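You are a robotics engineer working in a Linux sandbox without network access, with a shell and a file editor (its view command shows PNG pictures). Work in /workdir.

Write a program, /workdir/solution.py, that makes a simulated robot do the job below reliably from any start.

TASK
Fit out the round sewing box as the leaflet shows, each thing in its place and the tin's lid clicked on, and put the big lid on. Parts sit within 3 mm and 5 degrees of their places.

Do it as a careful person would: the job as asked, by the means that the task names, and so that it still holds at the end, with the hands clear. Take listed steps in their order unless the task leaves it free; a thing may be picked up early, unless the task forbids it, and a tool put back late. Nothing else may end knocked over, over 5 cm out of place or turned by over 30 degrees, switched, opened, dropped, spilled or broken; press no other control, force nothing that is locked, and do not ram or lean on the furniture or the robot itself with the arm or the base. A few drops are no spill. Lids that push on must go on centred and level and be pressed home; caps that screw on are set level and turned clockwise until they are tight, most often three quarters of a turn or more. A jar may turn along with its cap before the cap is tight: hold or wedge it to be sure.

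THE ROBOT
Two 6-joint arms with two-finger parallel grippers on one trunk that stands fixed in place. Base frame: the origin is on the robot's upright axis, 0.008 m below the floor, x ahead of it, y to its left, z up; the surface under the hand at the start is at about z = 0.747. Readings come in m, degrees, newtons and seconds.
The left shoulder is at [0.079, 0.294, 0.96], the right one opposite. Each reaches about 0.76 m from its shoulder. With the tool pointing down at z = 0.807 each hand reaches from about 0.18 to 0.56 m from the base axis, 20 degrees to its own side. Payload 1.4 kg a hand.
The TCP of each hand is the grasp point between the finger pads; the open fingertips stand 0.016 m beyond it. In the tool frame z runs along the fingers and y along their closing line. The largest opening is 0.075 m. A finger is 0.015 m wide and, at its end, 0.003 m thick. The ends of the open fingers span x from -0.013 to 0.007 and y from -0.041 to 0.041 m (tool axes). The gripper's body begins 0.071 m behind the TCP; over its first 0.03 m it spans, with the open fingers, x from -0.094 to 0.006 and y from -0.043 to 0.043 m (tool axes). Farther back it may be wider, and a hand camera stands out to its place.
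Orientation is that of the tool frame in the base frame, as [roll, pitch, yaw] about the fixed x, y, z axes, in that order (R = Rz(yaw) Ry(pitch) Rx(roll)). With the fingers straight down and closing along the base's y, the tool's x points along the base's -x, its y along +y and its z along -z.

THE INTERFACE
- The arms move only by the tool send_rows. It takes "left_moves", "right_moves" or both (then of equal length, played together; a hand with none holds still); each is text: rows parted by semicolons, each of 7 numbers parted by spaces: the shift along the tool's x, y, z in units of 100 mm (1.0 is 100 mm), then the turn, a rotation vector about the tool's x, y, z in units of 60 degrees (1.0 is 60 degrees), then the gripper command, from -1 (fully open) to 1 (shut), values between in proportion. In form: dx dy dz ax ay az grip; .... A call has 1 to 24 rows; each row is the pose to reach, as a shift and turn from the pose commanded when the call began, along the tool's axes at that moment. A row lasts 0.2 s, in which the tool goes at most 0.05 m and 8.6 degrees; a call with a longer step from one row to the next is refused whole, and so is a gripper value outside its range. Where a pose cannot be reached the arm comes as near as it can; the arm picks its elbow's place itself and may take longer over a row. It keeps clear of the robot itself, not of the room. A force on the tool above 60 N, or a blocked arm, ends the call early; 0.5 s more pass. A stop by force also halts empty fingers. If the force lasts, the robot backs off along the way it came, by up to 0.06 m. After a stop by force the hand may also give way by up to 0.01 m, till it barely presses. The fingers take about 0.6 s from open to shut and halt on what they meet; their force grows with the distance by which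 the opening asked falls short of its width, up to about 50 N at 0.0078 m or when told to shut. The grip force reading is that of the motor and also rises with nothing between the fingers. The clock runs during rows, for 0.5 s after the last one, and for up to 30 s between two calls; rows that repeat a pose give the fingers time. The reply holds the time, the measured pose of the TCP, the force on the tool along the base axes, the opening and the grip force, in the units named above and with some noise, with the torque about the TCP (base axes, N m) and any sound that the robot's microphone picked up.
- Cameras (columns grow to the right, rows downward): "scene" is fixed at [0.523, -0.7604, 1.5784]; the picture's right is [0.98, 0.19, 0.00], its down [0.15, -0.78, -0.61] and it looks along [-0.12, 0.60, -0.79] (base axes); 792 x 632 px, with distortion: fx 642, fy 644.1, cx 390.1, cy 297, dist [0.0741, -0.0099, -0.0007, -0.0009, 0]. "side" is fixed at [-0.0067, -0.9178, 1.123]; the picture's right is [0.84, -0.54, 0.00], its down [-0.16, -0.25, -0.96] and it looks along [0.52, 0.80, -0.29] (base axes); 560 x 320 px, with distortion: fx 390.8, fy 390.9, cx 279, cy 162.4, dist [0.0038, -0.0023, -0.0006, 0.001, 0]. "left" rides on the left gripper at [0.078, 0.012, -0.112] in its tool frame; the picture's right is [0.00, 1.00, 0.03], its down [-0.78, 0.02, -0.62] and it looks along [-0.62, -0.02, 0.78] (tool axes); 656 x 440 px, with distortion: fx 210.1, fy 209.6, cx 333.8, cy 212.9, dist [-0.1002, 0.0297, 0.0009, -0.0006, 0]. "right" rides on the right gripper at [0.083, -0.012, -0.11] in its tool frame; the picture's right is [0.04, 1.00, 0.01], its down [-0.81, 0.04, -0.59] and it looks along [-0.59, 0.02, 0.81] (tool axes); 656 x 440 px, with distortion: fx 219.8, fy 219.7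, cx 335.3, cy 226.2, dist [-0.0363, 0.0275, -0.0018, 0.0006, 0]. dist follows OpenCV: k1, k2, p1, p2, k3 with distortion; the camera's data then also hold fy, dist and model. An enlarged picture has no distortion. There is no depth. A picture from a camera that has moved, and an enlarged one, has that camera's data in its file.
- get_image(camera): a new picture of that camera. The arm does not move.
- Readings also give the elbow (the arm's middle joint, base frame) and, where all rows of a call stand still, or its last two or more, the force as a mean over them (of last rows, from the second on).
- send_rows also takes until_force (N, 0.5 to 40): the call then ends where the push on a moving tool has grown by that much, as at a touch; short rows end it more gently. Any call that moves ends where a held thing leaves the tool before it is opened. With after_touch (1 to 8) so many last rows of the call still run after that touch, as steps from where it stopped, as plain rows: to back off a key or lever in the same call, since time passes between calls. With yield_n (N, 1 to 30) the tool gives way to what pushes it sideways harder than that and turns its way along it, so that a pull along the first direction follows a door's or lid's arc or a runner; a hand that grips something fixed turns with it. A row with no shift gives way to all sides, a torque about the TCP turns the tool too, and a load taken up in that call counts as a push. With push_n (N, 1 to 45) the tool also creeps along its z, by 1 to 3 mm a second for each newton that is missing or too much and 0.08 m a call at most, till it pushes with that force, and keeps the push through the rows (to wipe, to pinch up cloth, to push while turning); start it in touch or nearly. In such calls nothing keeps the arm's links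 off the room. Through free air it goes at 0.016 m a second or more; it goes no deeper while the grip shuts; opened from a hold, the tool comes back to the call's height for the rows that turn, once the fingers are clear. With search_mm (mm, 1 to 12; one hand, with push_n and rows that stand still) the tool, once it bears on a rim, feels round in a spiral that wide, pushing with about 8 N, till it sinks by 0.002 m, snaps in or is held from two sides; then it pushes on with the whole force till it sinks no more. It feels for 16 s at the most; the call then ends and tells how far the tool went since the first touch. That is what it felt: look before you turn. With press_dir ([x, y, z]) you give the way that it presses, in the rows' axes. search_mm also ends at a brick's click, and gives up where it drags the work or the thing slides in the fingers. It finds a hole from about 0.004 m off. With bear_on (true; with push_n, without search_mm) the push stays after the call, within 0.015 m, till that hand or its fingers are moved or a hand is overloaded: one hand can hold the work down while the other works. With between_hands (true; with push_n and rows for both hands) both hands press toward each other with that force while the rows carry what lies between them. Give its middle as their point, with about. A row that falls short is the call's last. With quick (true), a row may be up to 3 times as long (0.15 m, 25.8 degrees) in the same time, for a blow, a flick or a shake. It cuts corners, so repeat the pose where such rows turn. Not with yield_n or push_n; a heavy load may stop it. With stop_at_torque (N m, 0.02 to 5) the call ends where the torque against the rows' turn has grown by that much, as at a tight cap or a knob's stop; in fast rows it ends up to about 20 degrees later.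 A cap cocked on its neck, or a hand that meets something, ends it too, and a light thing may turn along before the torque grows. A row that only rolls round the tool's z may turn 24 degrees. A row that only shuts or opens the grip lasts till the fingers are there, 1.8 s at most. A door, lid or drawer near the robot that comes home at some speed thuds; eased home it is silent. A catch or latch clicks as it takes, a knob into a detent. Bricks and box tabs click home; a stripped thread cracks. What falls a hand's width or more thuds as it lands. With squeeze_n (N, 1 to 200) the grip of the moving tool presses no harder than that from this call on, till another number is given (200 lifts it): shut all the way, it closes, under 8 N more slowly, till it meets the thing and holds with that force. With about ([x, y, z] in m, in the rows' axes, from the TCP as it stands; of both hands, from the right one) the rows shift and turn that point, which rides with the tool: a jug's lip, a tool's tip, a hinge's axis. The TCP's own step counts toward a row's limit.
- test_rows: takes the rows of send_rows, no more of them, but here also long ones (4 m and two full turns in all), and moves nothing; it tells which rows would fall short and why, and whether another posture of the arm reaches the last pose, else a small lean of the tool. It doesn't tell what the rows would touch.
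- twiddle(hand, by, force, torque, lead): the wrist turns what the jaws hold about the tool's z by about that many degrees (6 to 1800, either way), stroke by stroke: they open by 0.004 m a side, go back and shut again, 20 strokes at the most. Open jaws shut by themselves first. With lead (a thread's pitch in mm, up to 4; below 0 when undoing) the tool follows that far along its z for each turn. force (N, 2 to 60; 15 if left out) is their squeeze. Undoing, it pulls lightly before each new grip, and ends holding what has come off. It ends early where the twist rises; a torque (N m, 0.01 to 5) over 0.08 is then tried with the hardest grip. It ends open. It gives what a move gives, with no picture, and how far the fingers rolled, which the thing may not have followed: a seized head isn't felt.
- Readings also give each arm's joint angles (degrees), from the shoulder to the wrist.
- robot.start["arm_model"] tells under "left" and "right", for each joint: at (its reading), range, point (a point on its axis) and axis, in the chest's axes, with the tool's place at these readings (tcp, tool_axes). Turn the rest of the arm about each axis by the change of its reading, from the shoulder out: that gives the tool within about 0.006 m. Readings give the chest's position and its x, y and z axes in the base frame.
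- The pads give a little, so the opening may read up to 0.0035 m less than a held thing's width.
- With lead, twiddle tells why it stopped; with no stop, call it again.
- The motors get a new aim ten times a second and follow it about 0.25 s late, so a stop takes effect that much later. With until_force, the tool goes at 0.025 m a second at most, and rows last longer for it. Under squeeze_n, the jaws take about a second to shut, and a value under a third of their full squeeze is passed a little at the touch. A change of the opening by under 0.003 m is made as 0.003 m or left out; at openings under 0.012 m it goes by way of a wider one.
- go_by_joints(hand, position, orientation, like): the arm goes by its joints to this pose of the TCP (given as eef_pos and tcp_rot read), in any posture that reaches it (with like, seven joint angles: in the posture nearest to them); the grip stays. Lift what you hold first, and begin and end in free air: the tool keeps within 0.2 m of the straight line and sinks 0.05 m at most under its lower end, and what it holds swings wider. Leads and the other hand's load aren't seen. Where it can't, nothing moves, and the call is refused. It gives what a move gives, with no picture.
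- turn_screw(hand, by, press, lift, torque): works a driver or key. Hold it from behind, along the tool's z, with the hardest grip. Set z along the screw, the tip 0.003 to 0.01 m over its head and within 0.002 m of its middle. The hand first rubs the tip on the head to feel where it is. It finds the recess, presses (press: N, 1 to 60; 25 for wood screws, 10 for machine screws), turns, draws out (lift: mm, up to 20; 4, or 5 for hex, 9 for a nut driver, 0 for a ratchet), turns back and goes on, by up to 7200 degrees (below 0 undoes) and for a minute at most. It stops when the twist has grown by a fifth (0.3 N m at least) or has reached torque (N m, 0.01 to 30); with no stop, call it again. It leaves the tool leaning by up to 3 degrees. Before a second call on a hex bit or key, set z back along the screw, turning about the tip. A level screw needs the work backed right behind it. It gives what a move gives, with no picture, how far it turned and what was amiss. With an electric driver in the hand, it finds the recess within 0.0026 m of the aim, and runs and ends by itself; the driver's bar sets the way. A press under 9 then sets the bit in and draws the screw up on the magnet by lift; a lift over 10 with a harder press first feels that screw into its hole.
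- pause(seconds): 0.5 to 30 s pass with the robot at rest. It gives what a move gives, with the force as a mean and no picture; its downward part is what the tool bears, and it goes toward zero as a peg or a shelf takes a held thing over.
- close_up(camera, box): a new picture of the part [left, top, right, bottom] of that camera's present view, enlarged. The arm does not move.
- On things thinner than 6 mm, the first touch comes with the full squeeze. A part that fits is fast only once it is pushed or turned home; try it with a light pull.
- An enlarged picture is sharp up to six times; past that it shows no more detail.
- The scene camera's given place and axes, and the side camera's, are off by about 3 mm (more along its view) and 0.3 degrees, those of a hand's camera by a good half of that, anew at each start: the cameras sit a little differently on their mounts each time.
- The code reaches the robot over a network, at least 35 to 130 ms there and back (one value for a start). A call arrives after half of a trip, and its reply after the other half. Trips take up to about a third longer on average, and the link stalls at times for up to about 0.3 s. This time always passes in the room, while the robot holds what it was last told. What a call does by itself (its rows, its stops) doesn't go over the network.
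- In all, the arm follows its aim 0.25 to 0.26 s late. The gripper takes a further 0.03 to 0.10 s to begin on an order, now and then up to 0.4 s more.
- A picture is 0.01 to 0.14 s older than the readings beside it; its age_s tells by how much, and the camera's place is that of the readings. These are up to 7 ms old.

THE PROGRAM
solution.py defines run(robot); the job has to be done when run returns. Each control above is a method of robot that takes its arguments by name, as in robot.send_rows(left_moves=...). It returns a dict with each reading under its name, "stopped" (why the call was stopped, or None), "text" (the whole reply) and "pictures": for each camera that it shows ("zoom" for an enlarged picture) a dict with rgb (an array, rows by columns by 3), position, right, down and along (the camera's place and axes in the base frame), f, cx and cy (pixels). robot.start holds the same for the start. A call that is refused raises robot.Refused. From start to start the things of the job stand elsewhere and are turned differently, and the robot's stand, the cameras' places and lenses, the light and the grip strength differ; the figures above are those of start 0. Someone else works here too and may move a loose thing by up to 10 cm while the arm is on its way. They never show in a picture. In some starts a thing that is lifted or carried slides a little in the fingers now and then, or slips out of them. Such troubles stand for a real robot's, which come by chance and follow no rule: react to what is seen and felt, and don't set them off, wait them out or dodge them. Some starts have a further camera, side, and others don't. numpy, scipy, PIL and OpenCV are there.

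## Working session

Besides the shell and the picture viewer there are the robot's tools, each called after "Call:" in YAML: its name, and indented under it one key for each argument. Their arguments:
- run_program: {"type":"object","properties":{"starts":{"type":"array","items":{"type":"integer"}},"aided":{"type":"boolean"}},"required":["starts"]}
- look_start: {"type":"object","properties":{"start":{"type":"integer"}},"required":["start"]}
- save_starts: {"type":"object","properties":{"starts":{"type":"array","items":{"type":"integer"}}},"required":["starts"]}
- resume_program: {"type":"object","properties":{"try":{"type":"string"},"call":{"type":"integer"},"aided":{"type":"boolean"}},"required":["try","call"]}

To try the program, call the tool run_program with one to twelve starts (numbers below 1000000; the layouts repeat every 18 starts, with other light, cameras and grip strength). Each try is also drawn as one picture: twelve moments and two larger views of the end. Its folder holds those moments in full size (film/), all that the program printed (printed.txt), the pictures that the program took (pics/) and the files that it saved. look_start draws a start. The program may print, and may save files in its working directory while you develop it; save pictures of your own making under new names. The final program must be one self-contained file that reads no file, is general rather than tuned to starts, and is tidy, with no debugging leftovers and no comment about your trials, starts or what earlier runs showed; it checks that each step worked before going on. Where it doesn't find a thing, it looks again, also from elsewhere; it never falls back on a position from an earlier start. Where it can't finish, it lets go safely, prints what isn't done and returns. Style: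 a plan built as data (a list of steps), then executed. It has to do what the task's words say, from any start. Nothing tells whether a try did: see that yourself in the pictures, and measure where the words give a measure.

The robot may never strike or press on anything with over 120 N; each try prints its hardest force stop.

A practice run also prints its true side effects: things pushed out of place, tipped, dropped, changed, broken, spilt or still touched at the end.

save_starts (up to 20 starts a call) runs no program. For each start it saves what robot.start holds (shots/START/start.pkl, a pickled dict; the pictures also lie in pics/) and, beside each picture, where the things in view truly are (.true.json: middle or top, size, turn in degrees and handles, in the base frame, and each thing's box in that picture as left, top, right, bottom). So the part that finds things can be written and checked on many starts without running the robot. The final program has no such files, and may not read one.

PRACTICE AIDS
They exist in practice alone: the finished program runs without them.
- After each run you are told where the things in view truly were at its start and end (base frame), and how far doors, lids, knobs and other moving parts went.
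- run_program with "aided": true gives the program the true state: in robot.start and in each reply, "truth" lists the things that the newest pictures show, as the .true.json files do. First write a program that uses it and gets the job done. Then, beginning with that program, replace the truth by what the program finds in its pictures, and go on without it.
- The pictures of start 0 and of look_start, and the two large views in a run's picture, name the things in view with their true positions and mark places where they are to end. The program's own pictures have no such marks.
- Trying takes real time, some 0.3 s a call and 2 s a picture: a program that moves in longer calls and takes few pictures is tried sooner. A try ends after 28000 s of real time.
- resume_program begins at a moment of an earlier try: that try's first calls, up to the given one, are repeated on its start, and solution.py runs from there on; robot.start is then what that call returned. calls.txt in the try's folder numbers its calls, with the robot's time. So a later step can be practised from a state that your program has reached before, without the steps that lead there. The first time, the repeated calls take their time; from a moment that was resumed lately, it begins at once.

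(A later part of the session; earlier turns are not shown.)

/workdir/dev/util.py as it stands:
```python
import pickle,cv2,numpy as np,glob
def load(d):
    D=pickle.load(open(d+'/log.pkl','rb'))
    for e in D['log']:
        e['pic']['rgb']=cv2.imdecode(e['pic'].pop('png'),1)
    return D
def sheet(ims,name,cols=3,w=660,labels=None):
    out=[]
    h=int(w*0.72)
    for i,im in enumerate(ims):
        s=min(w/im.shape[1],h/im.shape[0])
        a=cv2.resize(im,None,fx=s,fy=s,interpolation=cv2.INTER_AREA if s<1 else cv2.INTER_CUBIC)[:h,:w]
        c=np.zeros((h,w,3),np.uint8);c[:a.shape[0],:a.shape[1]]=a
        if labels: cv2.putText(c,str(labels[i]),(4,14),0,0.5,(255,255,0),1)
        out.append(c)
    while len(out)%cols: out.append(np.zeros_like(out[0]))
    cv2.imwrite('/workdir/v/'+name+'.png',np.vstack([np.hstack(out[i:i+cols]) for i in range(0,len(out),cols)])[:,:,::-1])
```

View /workdir/v/a.png

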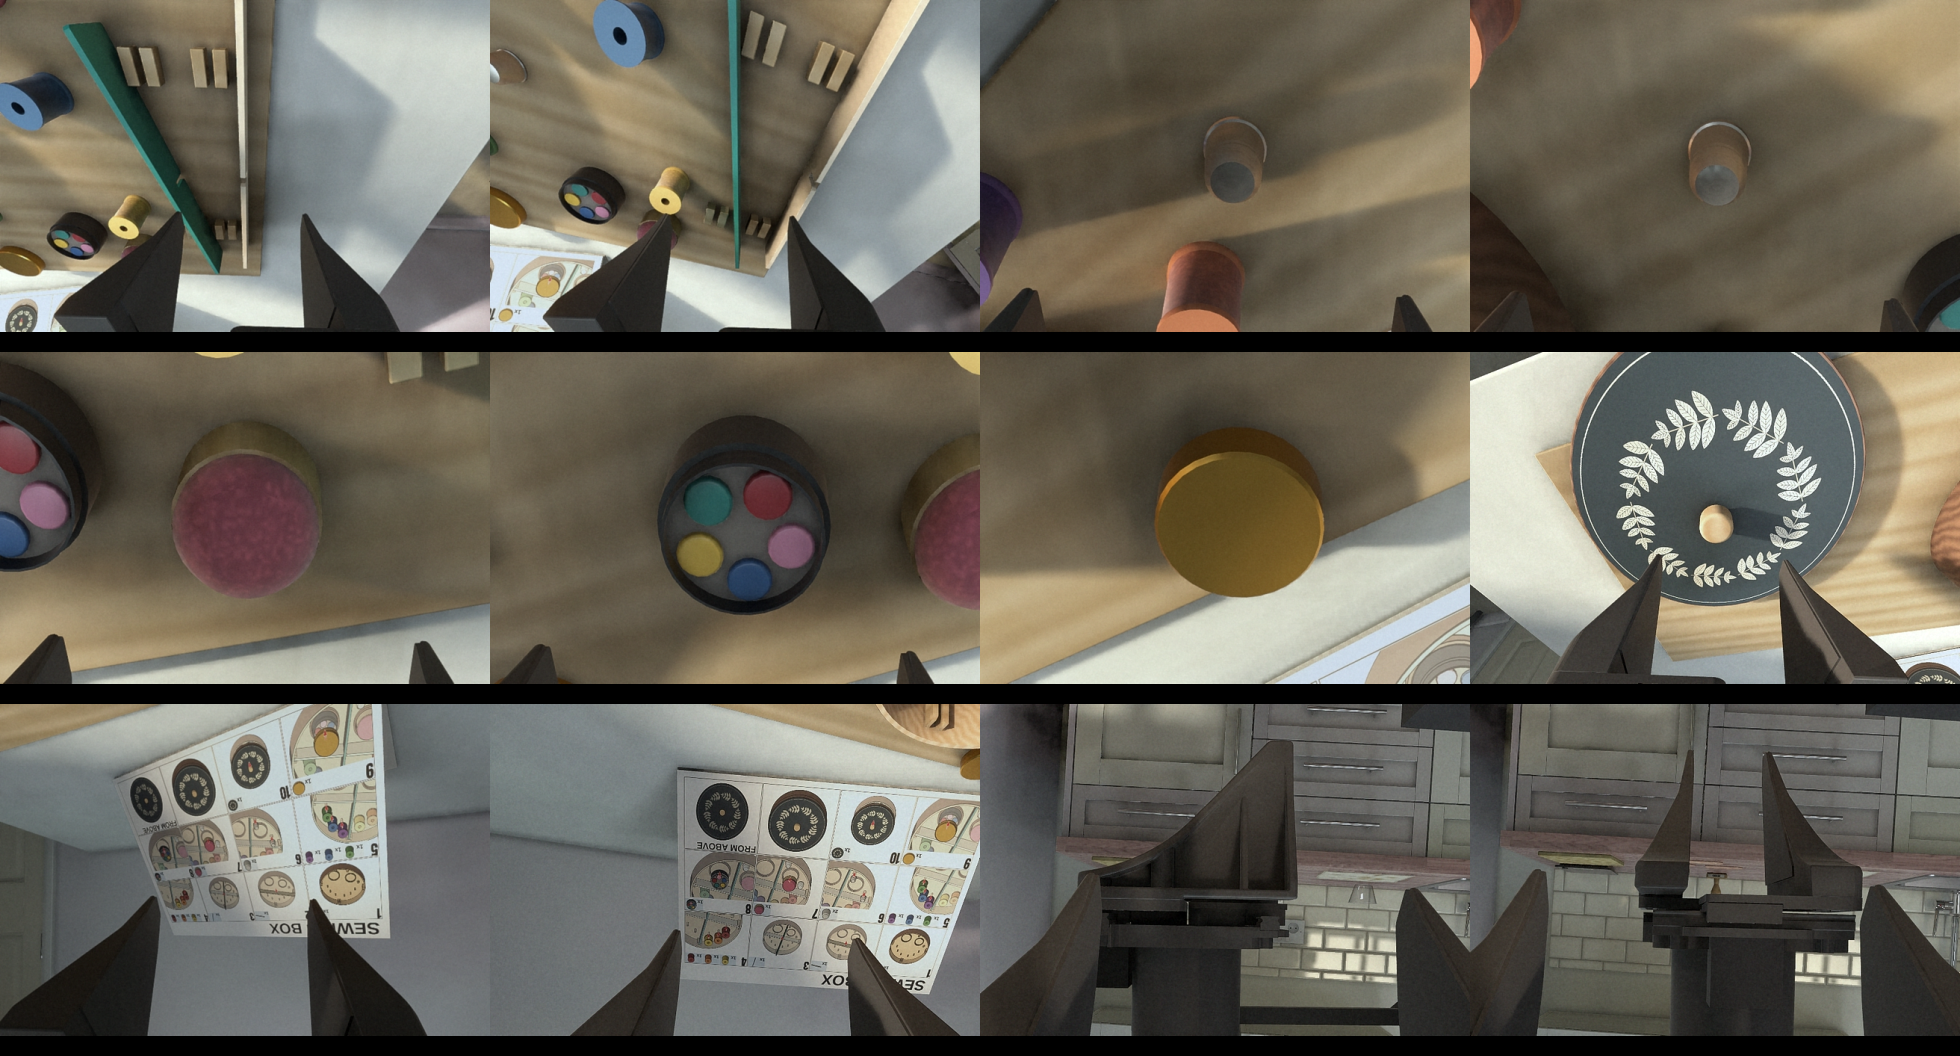

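Call:
run_program:
  starts: [1,2,3,6,8,13,15,17]
  aided: true

```text
start 1: the program ran to its end; ended at 117 s after 118 calls; force stops 0; side effects: none; picture: runs/005_start1/film.png
truly, at the start (base frame, m): cream divider middle [0.482, 0.169, 0.777], turned -2.0 degrees; teal divider middle [0.484, 0.214, 0.777], turned -2.0 degrees; red cotton reel middle [0.415, 0.049, 0.777], turned -69.0 degrees; orange cotton reel middle [0.357, 0.107, 0.777], turned -58.0 degrees; yellow cotton reel middle [0.464, 0.101, 0.777], turned 125.0 degrees; green cotton reel middle [0.409, 0.116, 0.777], turned 153.0 degrees; blue cotton reel middle [0.367, -0.028, 0.777], turned -110.0 degrees; purple cotton reel middle [0.597, -0.154, 0.777], turned -132.0 degrees; thimble middle [0.465, -0.012, 0.77], turned -16.0 degrees; thimble middle [0.341, 0.02, 0.77], turned -29.0 degrees; pincushion middle [0.532, 0.119, 0.777], turned -77.0 degrees; button tin middle [0.534, -0.016, 0.773], turned 44.0 degrees; sewing box lid middle [0.338, -0.466, 0.779], turned 169.0 degrees; button tin lid middle [0.586, -0.051, 0.764], turned 56.0 degrees; round sewing box middle [0.444, -0.175, 0.785], turned -92.0 degrees; sewing project board middle [0.469, -0.176, 0.759], turned -92.0 degrees
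truly, at the end (base frame, m): cream divider middle [0.482, 0.169, 0.777], turned -2.0 degrees; teal divider middle [0.484, 0.214, 0.777], turned -2.0 degrees; red cotton reel middle [0.415, 0.049, 0.777], turned -69.0 degrees; orange cotton reel middle [0.357, 0.107, 0.777], turned -58.0 degrees; yellow cotton reel middle [0.464, 0.101, 0.777], turned 125.0 degrees; green cotton reel middle [0.409, 0.116, 0.777], turned 153.0 degrees; blue cotton reel middle [0.367, -0.028, 0.777], turned -110.0 degrees; purple cotton reel middle [0.597, -0.154, 0.777], turned -132.0 degrees; thimble middle [0.465, -0.012, 0.77], turned -16.0 degrees; thimble middle [0.341, 0.02, 0.77], turned -29.0 degrees; pincushion middle [0.532, 0.119, 0.777], turned -77.0 degrees; button tin middle [0.534, -0.016, 0.773], turned 44.0 degrees; sewing box lid middle [0.338, -0.466, 0.779], turned 169.0 degrees; button tin lid middle [0.586, -0.051, 0.764], turned 56.0 degrees; round sewing box middle [0.444, -0.175, 0.785], turned -92.0 degrees; sewing project board middle [0.469, -0.176, 0.759], turned -92.0 degrees
True

start 2: the program ran to its end; ended at 112 s after 136 calls; force stops 0; side effects: none; picture: runs/005_start2/film.png
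truly, at the start (base frame, m): cream divider middle [0.443, 0.279, 0.767], turned -162.0 degrees; teal divider middle [0.452, 0.328, 0.767], turned -174.0 degrees; red cotton reel middle [0.482, 0.222, 0.767], turned -124.0 degrees; orange cotton reel middle [0.492, 0.113, 0.767], turned -86.0 degrees; yellow cotton reel middle [0.362, 0.052, 0.767], turned 148.0 degrees; purple cotton reel middle [0.365, 0.207, 0.767], turned 1.0 degrees; blue cotton reel middle [0.403, 0.188, 0.767], turned -90.0 degrees; green cotton reel middle [0.343, 0.118, 0.767], turned 21.0 degrees; thimble middle [0.442, 0.09, 0.76], turned -171.0 degrees; thimble middle [0.598, -0.073, 0.76], turned -84.0 degrees; pincushion middle [0.569, 0.249, 0.767], turned 7.0 degrees; button tin middle [0.58, 0.127, 0.763], turned 177.0 degrees; sewing box lid middle [0.544, -0.341, 0.769], turned -84.0 degrees; button tin lid middle [0.612, 0.046, 0.755], turned 168.0 degrees; round sewing box middle [0.466, -0.063, 0.775], turned -84.0 degrees; sewing project board middle [0.49, -0.06, 0.749], turned -84.0 degrees
truly, at the end (base frame, m): cream divider middle [0.443, 0.279, 0.767], turned -162.0 degrees; teal divider middle [0.452, 0.328, 0.767], turned -174.0 degrees; red cotton reel middle [0.482, 0.222, 0.767], turned -124.0 degrees; orange cotton reel middle [0.492, 0.113, 0.767], turned -86.0 degrees; yellow cotton reel middle [0.362, 0.052, 0.767], turned 148.0 degrees; purple cotton reel middle [0.365, 0.207, 0.767], turned 1.0 degrees; blue cotton reel middle [0.403, 0.188, 0.767], turned -90.0 degrees; green cotton reel middle [0.343, 0.118, 0.767], turned 21.0 degrees; thimble middle [0.442, 0.09, 0.76], turned -171.0 degrees; thimble middle [0.598, -0.073, 0.76], turned -84.0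 degrees; pincushion middle [0.569, 0.249, 0.767], turned 7.0 degrees; button tin middle [0.58, 0.127, 0.763], turned 177.0 degrees; sewing box lid middle [0.544, -0.341, 0.769], turned -84.0 degrees; button tin lid middle [0.612, 0.046, 0.755], turned 168.0 degrees; round sewing box middle [0.466, -0.063, 0.775], turned -84.0 degrees; sewing project board middle [0.49, -0.06, 0.749], turned -84.0 degrees
STOP stopped in row 5 (left hand): the arm was blocked (arm near the robot's body); the commanded pose is now the measured one
True

start 3: the program ran to its end; ended at 109 s after 115 calls; force stops 0; side effects: none; picture: runs/005_start3/film.png
truly, at the start (base frame, m): cream divider middle [0.565, 0.197, 0.773], turned 174.0 degrees; teal divider middle [0.561, 0.171, 0.773], turned 174.0 degrees; red cotton reel middle [0.493, 0.075, 0.773], turned -131.0 degrees; orange cotton reel middle [0.55, 0.118, 0.773], turned -93.0 degrees; yellow cotton reel middle [0.453, -0.024, 0.773], turned -94.0 degrees; purple cotton reel middle [0.494, 0.129, 0.773], turned 159.0 degrees; blue cotton reel middle [0.416, 0.118, 0.773], turned 95.0 degrees; green cotton reel middle [0.553, 0.022, 0.773], turned -83.0 degrees; thimble middle [0.413, 0.04, 0.766], turned 150.0 degrees; thimble middle [0.505, -0.03, 0.766], turned -48.0 degrees; pincushion middle [0.605, 0.111, 0.773], turned -42.0 degrees; button tin middle [0.661, 0.054, 0.769], turned -178.0 degrees; sewing box lid middle [0.412, -0.446, 0.775], turned 82.0 degrees; button tin lid middle [0.655, -0.052, 0.76], turned -20.0 degrees; round sewing box middle [0.5, -0.169, 0.781], turned -96.0 degrees; sewing project board middle [0.525, -0.172, 0.755], turned -96.0 degrees
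truly, at the end (base frame, m): cream divider middle [0.565, 0.197, 0.773], turned 174.0 degrees; teal divider middle [0.561, 0.171, 0.773], turned 174.0 degrees; red cotton reel middle [0.493, 0.075, 0.773], turned -131.0 degrees; orange cotton reel middle [0.55, 0.118, 0.773], turned -93.0 degrees; yellow cotton reel middle [0.453, -0.024, 0.773], turned -94.0 degrees; purple cotton reel middle [0.494, 0.129, 0.773], turned 159.0 degrees; blue cotton reel middle [0.416, 0.118, 0.773], turned 95.0 degrees; green cotton reel middle [0.553, 0.022, 0.773], turned -83.0 degrees; thimble middle [0.413, 0.04, 0.766], turned 150.0 degrees; thimble middle [0.505, -0.03, 0.766], turned -48.0 degrees; pincushion middle [0.605, 0.111, 0.773], turned -42.0 degrees; button tin middle [0.661, 0.054, 0.769], turned -178.0 degrees; sewing box lid middle [0.412, -0.446, 0.775], turned 82.0 degrees; button tin lid middle [0.655, -0.052, 0.76], turned -20.0 degrees; round sewing box middle [0.5, -0.169, 0.781], turned -96.0 degrees; sewing project board middle [0.525, -0.172, 0.755], turned -96.0 degrees
True

start 6: the program ran to its end; ended at 121 s after 133 calls; force stops 0; side effects: none; picture: runs/005_start6/film.png
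truly, at the start (base frame, m): cream divider middle [0.495, 0.334, 0.775], turned 2.0 degrees; teal divider middle [0.491, 0.394, 0.775], turned 1.0 degrees; red cotton reel middle [0.387, 0.294, 0.775], turned -147.0 degrees; orange cotton reel middle [0.404, 0.181, 0.775], turned -61.0 degrees; yellow cotton reel middle [0.526, 0.304, 0.775], turned -43.0 degrees; purple cotton reel middle [0.422, 0.265, 0.775], turned 170.0 degrees; blue cotton reel middle [0.445, 0.228, 0.775], turned -139.0 degrees; green cotton reel middle [0.494, 0.186, 0.775], turned -98.0 degrees; thimble middle [0.366, 0.195, 0.768], turned -91.0 degrees; thimble middle [0.544, 0.146, 0.768], turned -23.0 degrees; pincushion middle [0.59, 0.283, 0.775], turned -122.0 degrees; button tin middle [0.583, 0.213, 0.771], turned -170.0 degrees; sewing box lid middle [0.55, -0.279, 0.777], turned -174.0 degrees; button tin lid middle [0.633, 0.117, 0.762], turned -164.0 degrees; round sewing box middle [0.481, -0.012, 0.783], turned -88.0 degrees; sewing project board middle [0.506, -0.011, 0.757], turned -88.0 degrees
truly, at the end (base frame, m): cream divider middle [0.495, 0.334, 0.775], turned 2.0 degrees; teal divider middle [0.491, 0.394, 0.775], turned 1.0 degrees; red cotton reel middle [0.387, 0.294, 0.775], turned -147.0 degrees; orange cotton reel middle [0.404, 0.181, 0.775], turned -61.0 degrees; yellow cotton reel middle [0.526, 0.304, 0.775], turned -43.0 degrees; purple cotton reel middle [0.422, 0.265, 0.775], turned 170.0 degrees; blue cotton reel middle [0.445, 0.228, 0.775], turned -139.0 degrees; green cotton reel middle [0.494, 0.186, 0.775], turned -98.0 degrees; thimble middle [0.366, 0.195, 0.768], turned -91.0 degrees; thimble middle [0.544, 0.146, 0.768], turned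 -23.0 degrees; pincushion middle [0.59, 0.283, 0.775], turned -122.0 degrees; button tin middle [0.583, 0.213, 0.771], turned -170.0 degrees; sewing box lid middle [0.55, -0.279, 0.777], turned -174.0 degrees; button tin lid middle [0.633, 0.117, 0.762], turned -164.0 degrees; round sewing box middle [0.481, -0.012, 0.783], turned -88.0 degrees; sewing project board middle [0.506, -0.011, 0.757], turned -88.0 degrees
True

start 8: the program ran to its end; ended at 116 s after 115 calls; force stops 0; side effects: none; picture: runs/005_start8/film.png
truly, at the start (base frame, m): cream divider middle [0.533, 0.128, 0.763], turned 174.0 degrees; teal divider middle [0.538, 0.173, 0.763], turned 174.0 degrees; red cotton reel middle [0.499, 0.011, 0.763], turned 179.0 degrees; orange cotton reel middle [0.499, 0.068, 0.763], turned 142.0 degrees; yellow cotton reel middle [0.56, 0.063, 0.763], turned 75.0 degrees; purple cotton reel middle [0.592, -0.021, 0.763], turned -62.0 degrees; blue cotton reel middle [0.411, -0.012, 0.763], turned -155.0 degrees; green cotton reel middle [0.409, 0.095, 0.763], turned 157.0 degrees; thimble middle [0.614, -0.203, 0.756], turned 111.0 degrees; thimble middle [0.444, -0.052, 0.756], turned 103.0 degrees; pincushion middle [0.61, 0.049, 0.763], turned -156.0 degrees; button tin middle [0.654, -0.042, 0.759], turned 0.0 degrees; sewing box lid middle [0.381, -0.466, 0.765], turned -25.0 degrees; button tin lid middle [0.631, -0.144, 0.75], turned -172.0 degrees; round sewing box middle [0.471, -0.212, 0.771], turned -96.0 degrees; sewing project board middle [0.496, -0.215, 0.745], turned -96.0 degrees
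truly, at the end (base frame, m): cream divider middle [0.533, 0.128, 0.763], turned 174.0 degrees; teal divider middle [0.538, 0.173, 0.763], turned 174.0 degrees; red cotton reel middle [0.499, 0.011, 0.763], turned 179.0 degrees; orange cotton reel middle [0.499, 0.068, 0.763], turned 142.0 degrees; yellow cotton reel middle [0.56, 0.063, 0.763], turned 75.0 degrees; purple cotton reel middle [0.592, -0.021, 0.763], turned -62.0 degrees; blue cotton reel middle [0.411, -0.012, 0.763], turned -155.0 degrees; green cotton reel middle [0.409, 0.095, 0.763], turned 157.0 degrees; thimble middle [0.614, -0.203, 0.756], turned 111.0 degrees; thimble middle [0.444, -0.052, 0.756], turned 103.0 degrees; pincushion middle [0.61, 0.049, 0.763], turned -156.0 degrees; button tin middle [0.654, -0.042, 0.759], turned 0.0 degrees; sewing box lid middle [0.381, -0.466, 0.765], turned -25.0 degrees; button tin lid middle [0.631, -0.144, 0.75], turned -172.0 degrees; round sewing box middle [0.471, -0.212, 0.771], turned -96.0 degrees; sewing project board middle [0.496, -0.215, 0.745], turned -96.0 degrees
True

start 13: the program ran to its end; ended at 92 s after 97 calls; force stops 0; side effects: none; picture: runs/005_start13/film.png
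truly, at the start (base frame, m): cream divider middle [0.535, 0.383, 0.775], turned -174.0 degrees; teal divider middle [0.54, 0.338, 0.775], turned -174.0 degrees; red cotton reel middle [0.525, 0.207, 0.775], turned 144.0 degrees; orange cotton reel middle [0.432, 0.246, 0.775], turned 38.0 degrees; yellow cotton reel middle [0.557, 0.26, 0.775], turned 31.0 degrees; green cotton reel middle [0.494, 0.284, 0.775], turned -3.0 degrees; blue cotton reel middle [0.423, 0.133, 0.775], turned 37.0 degrees; purple cotton reel middle [0.474, 0.116, 0.775], turned 132.0 degrees; thimble middle [0.424, 0.209, 0.768], turned 156.0 degrees; thimble middle [0.549, 0.16, 0.768], turned 20.0 degrees; pincushion middle [0.603, 0.256, 0.775], turned -21.0 degrees; button tin middle [0.592, 0.195, 0.771], turned 24.0 degrees; sewing box lid middle [0.636, -0.291, 0.777], turned 7.0 degrees; button tin lid middle [0.669, 0.098, 0.762], turned 177.0 degrees; round sewing box middle [0.554, -0.007, 0.783], turned -84.0 degrees; sewing project board middle [0.578, -0.005, 0.757], turned -84.0 degrees
truly, at the end (base frame, m): cream divider middle [0.535, 0.383, 0.775], turned -174.0 degrees; teal divider middle [0.54, 0.338, 0.775], turned -174.0 degrees; red cotton reel middle [0.525, 0.207, 0.775], turned 144.0 degrees; orange cotton reel middle [0.432, 0.246, 0.775], turned 38.0 degrees; yellow cotton reel middle [0.557, 0.26, 0.775], turned 31.0 degrees; green cotton reel middle [0.494, 0.284, 0.775], turned -3.0 degrees; blue cotton reel middle [0.423, 0.133, 0.775], turned 37.0 degrees; purple cotton reel middle [0.474, 0.116, 0.775], turned 132.0 degrees; thimble middle [0.424, 0.209, 0.768], turned 156.0 degrees; thimble middle [0.549, 0.16, 0.768], turned 20.0 degrees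; pincushion middle [0.603, 0.256, 0.775], turned -21.0 degrees; button tin middle [0.592, 0.195, 0.771], turned 24.0 degrees; sewing box lid middle [0.636, -0.291, 0.777], turned 7.0 degrees; button tin lid middle [0.669, 0.098, 0.762], turned 177.0 degrees; round sewing box middle [0.554, -0.007, 0.783], turned -84.0 degrees; sewing project board middle [0.578, -0.005, 0.757], turned -84.0 degrees
True

start 15: the program ran to its end; ended at 115 s after 124 calls; force stops 0; side effects: none; picture: runs/005_start15/film.png
truly, at the start (base frame, m): cream divider middle [0.507, 0.259, 0.763], turned 180.0 degrees; teal divider middle [0.506, 0.214, 0.763], turned 180.0 degrees; red cotton reel middle [0.395, 0.152, 0.763], turned -17.0 degrees; orange cotton reel middle [0.493, 0.17, 0.763], turned 55.0 degrees; yellow cotton reel middle [0.549, 0.063, 0.763], turned 14.0 degrees; purple cotton reel middle [0.624, -0.137, 0.763], turned 111.0 degrees; blue cotton reel middle [0.451, 0.167, 0.763], turned -19.0 degrees; green cotton reel middle [0.515, 0.045, 0.763], turned 8.0 degrees; thimble middle [0.409, 0.057, 0.756], turned -49.0 degrees; thimble middle [0.448, -0.276, 0.756], turned 144.0 degrees; pincushion middle [0.566, 0.169, 0.763], turned 97.0 degrees; button tin middle [0.598, 0.081, 0.759], turned -129.0 degrees; sewing box lid middle [0.514, -0.403, 0.765], turned -45.0 degrees; button tin lid middle [0.626, 0.005, 0.75], turned 104.0 degrees; round sewing box middle [0.479, -0.131, 0.771], turned -90.0 degrees; sewing project board middle [0.504, -0.131, 0.745], turned -90.0 degrees
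truly, at the end (base frame, m): cream divider middle [0.507, 0.259, 0.763], turned 180.0 degrees; teal divider middle [0.506, 0.214, 0.763], turned 180.0 degrees; red cotton reel middle [0.395, 0.152, 0.763], turned -17.0 degrees; orange cotton reel middle [0.493, 0.17, 0.763], turned 55.0 degrees; yellow cotton reel middle [0.549, 0.063, 0.763], turned 14.0 degrees; purple cotton reel middle [0.624, -0.137, 0.763], turned 111.0 degrees; blue cotton reel middle [0.451, 0.167, 0.763], turned -19.0 degrees; green cotton reel middle [0.515, 0.045, 0.763], turned 8.0 degrees; thimble middle [0.409, 0.057, 0.756], turned -49.0 degrees; thimble middle [0.448, -0.276, 0.756], turned 144.0 degrees; pincushion middle [0.566, 0.169, 0.763], turned 97.0 degrees; button tin middle [0.598, 0.081, 0.759], turned -129.0 degrees; sewing box lid middle [0.514, -0.403, 0.765], turned -45.0 degrees; button tin lid middle [0.626, 0.005, 0.75], turned 104.0 degrees; round sewing box middle [0.479, -0.131, 0.771], turned -90.0 degrees; sewing project board middle [0.504, -0.131, 0.745], turned -90.0 degrees
True

start 17: the program ran to its end; ended at 124 s after 133 calls; force stops 0; side effects: none; picture: runs/005_start17/film.png
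truly, at the start (base frame, m): cream divider middle [0.484, 0.357, 0.766], turned 5.0 degrees; teal divider middle [0.48, 0.402, 0.766], turned -159.0 degrees; red cotton reel middle [0.515, 0.302, 0.766], turned -43.0 degrees; orange cotton reel middle [0.43, 0.17, 0.766], turned -169.0 degrees; yellow cotton reel middle [0.367, 0.31, 0.766], turned 35.0 degrees; purple cotton reel middle [0.382, 0.134, 0.766], turned 103.0 degrees; blue cotton reel middle [0.354, 0.229, 0.766], turned 180.0 degrees; green cotton reel middle [0.468, 0.299, 0.766], turned -146.0 degrees; thimble middle [0.499, 0.247, 0.759], turned -98.0 degrees; thimble middle [0.523, 0.197, 0.759], turned 162.0 degrees; pincushion middle [0.564, 0.287, 0.766], turned 167.0 degrees; button tin middle [0.6, 0.225, 0.762], turned -142.0 degrees; sewing box lid middle [0.507, -0.259, 0.768], turned 11.0 degrees; button tin lid middle [0.601, 0.124, 0.753], turned -97.0 degrees; round sewing box middle [0.488, 0.012, 0.774], turned -85.0 degrees; sewing project board middle [0.513, 0.014, 0.748], turned -85.0 degrees
truly, at the end (base frame, m): cream divider middle [0.484, 0.357, 0.766], turned 5.0 degrees; teal divider middle [0.48, 0.402, 0.766], turned -159.0 degrees; red cotton reel middle [0.534, 0.327, 0.766], turned -43.0 degrees; orange cotton reel middle [0.43, 0.17, 0.766], turned -169.0 degrees; yellow cotton reel middle [0.367, 0.31, 0.766], turned 35.0 degrees; purple cotton reel middle [0.382, 0.134, 0.766], turned 103.0 degrees; blue cotton reel middle [0.354, 0.229, 0.766], turned 180.0 degrees; green cotton reel middle [0.468, 0.299, 0.766], turned -146.0 degrees; thimble middle [0.499, 0.247, 0.759], turned -98.0 degrees; thimble middle [0.523, 0.197, 0.759], turned 162.0 degrees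; pincushion middle [0.564, 0.287, 0.766], turned 167.0 degrees; button tin middle [0.6, 0.225, 0.762], turned -142.0 degrees; sewing box lid middle [0.507, -0.259, 0.768], turned 11.0 degrees; button tin lid middle [0.601, 0.124, 0.753], turned -97.0 degrees; round sewing box middle [0.488, 0.012, 0.774], turned -85.0 degrees; sewing project board middle [0.513, 0.014, 0.748], turned -85.0 degrees
True
```

```bash
cd /workdir/dev; python3 -c "
from util import *
ims=[]
for d in ['005_start13','005_start15']:
    L=load('../runs/'+d)['log']; ims+=[e['pic']['rgb'] for e in L if e['tag']=='box']
sheet(ims,'a',2,900)
"
```

```text
(no output)
```

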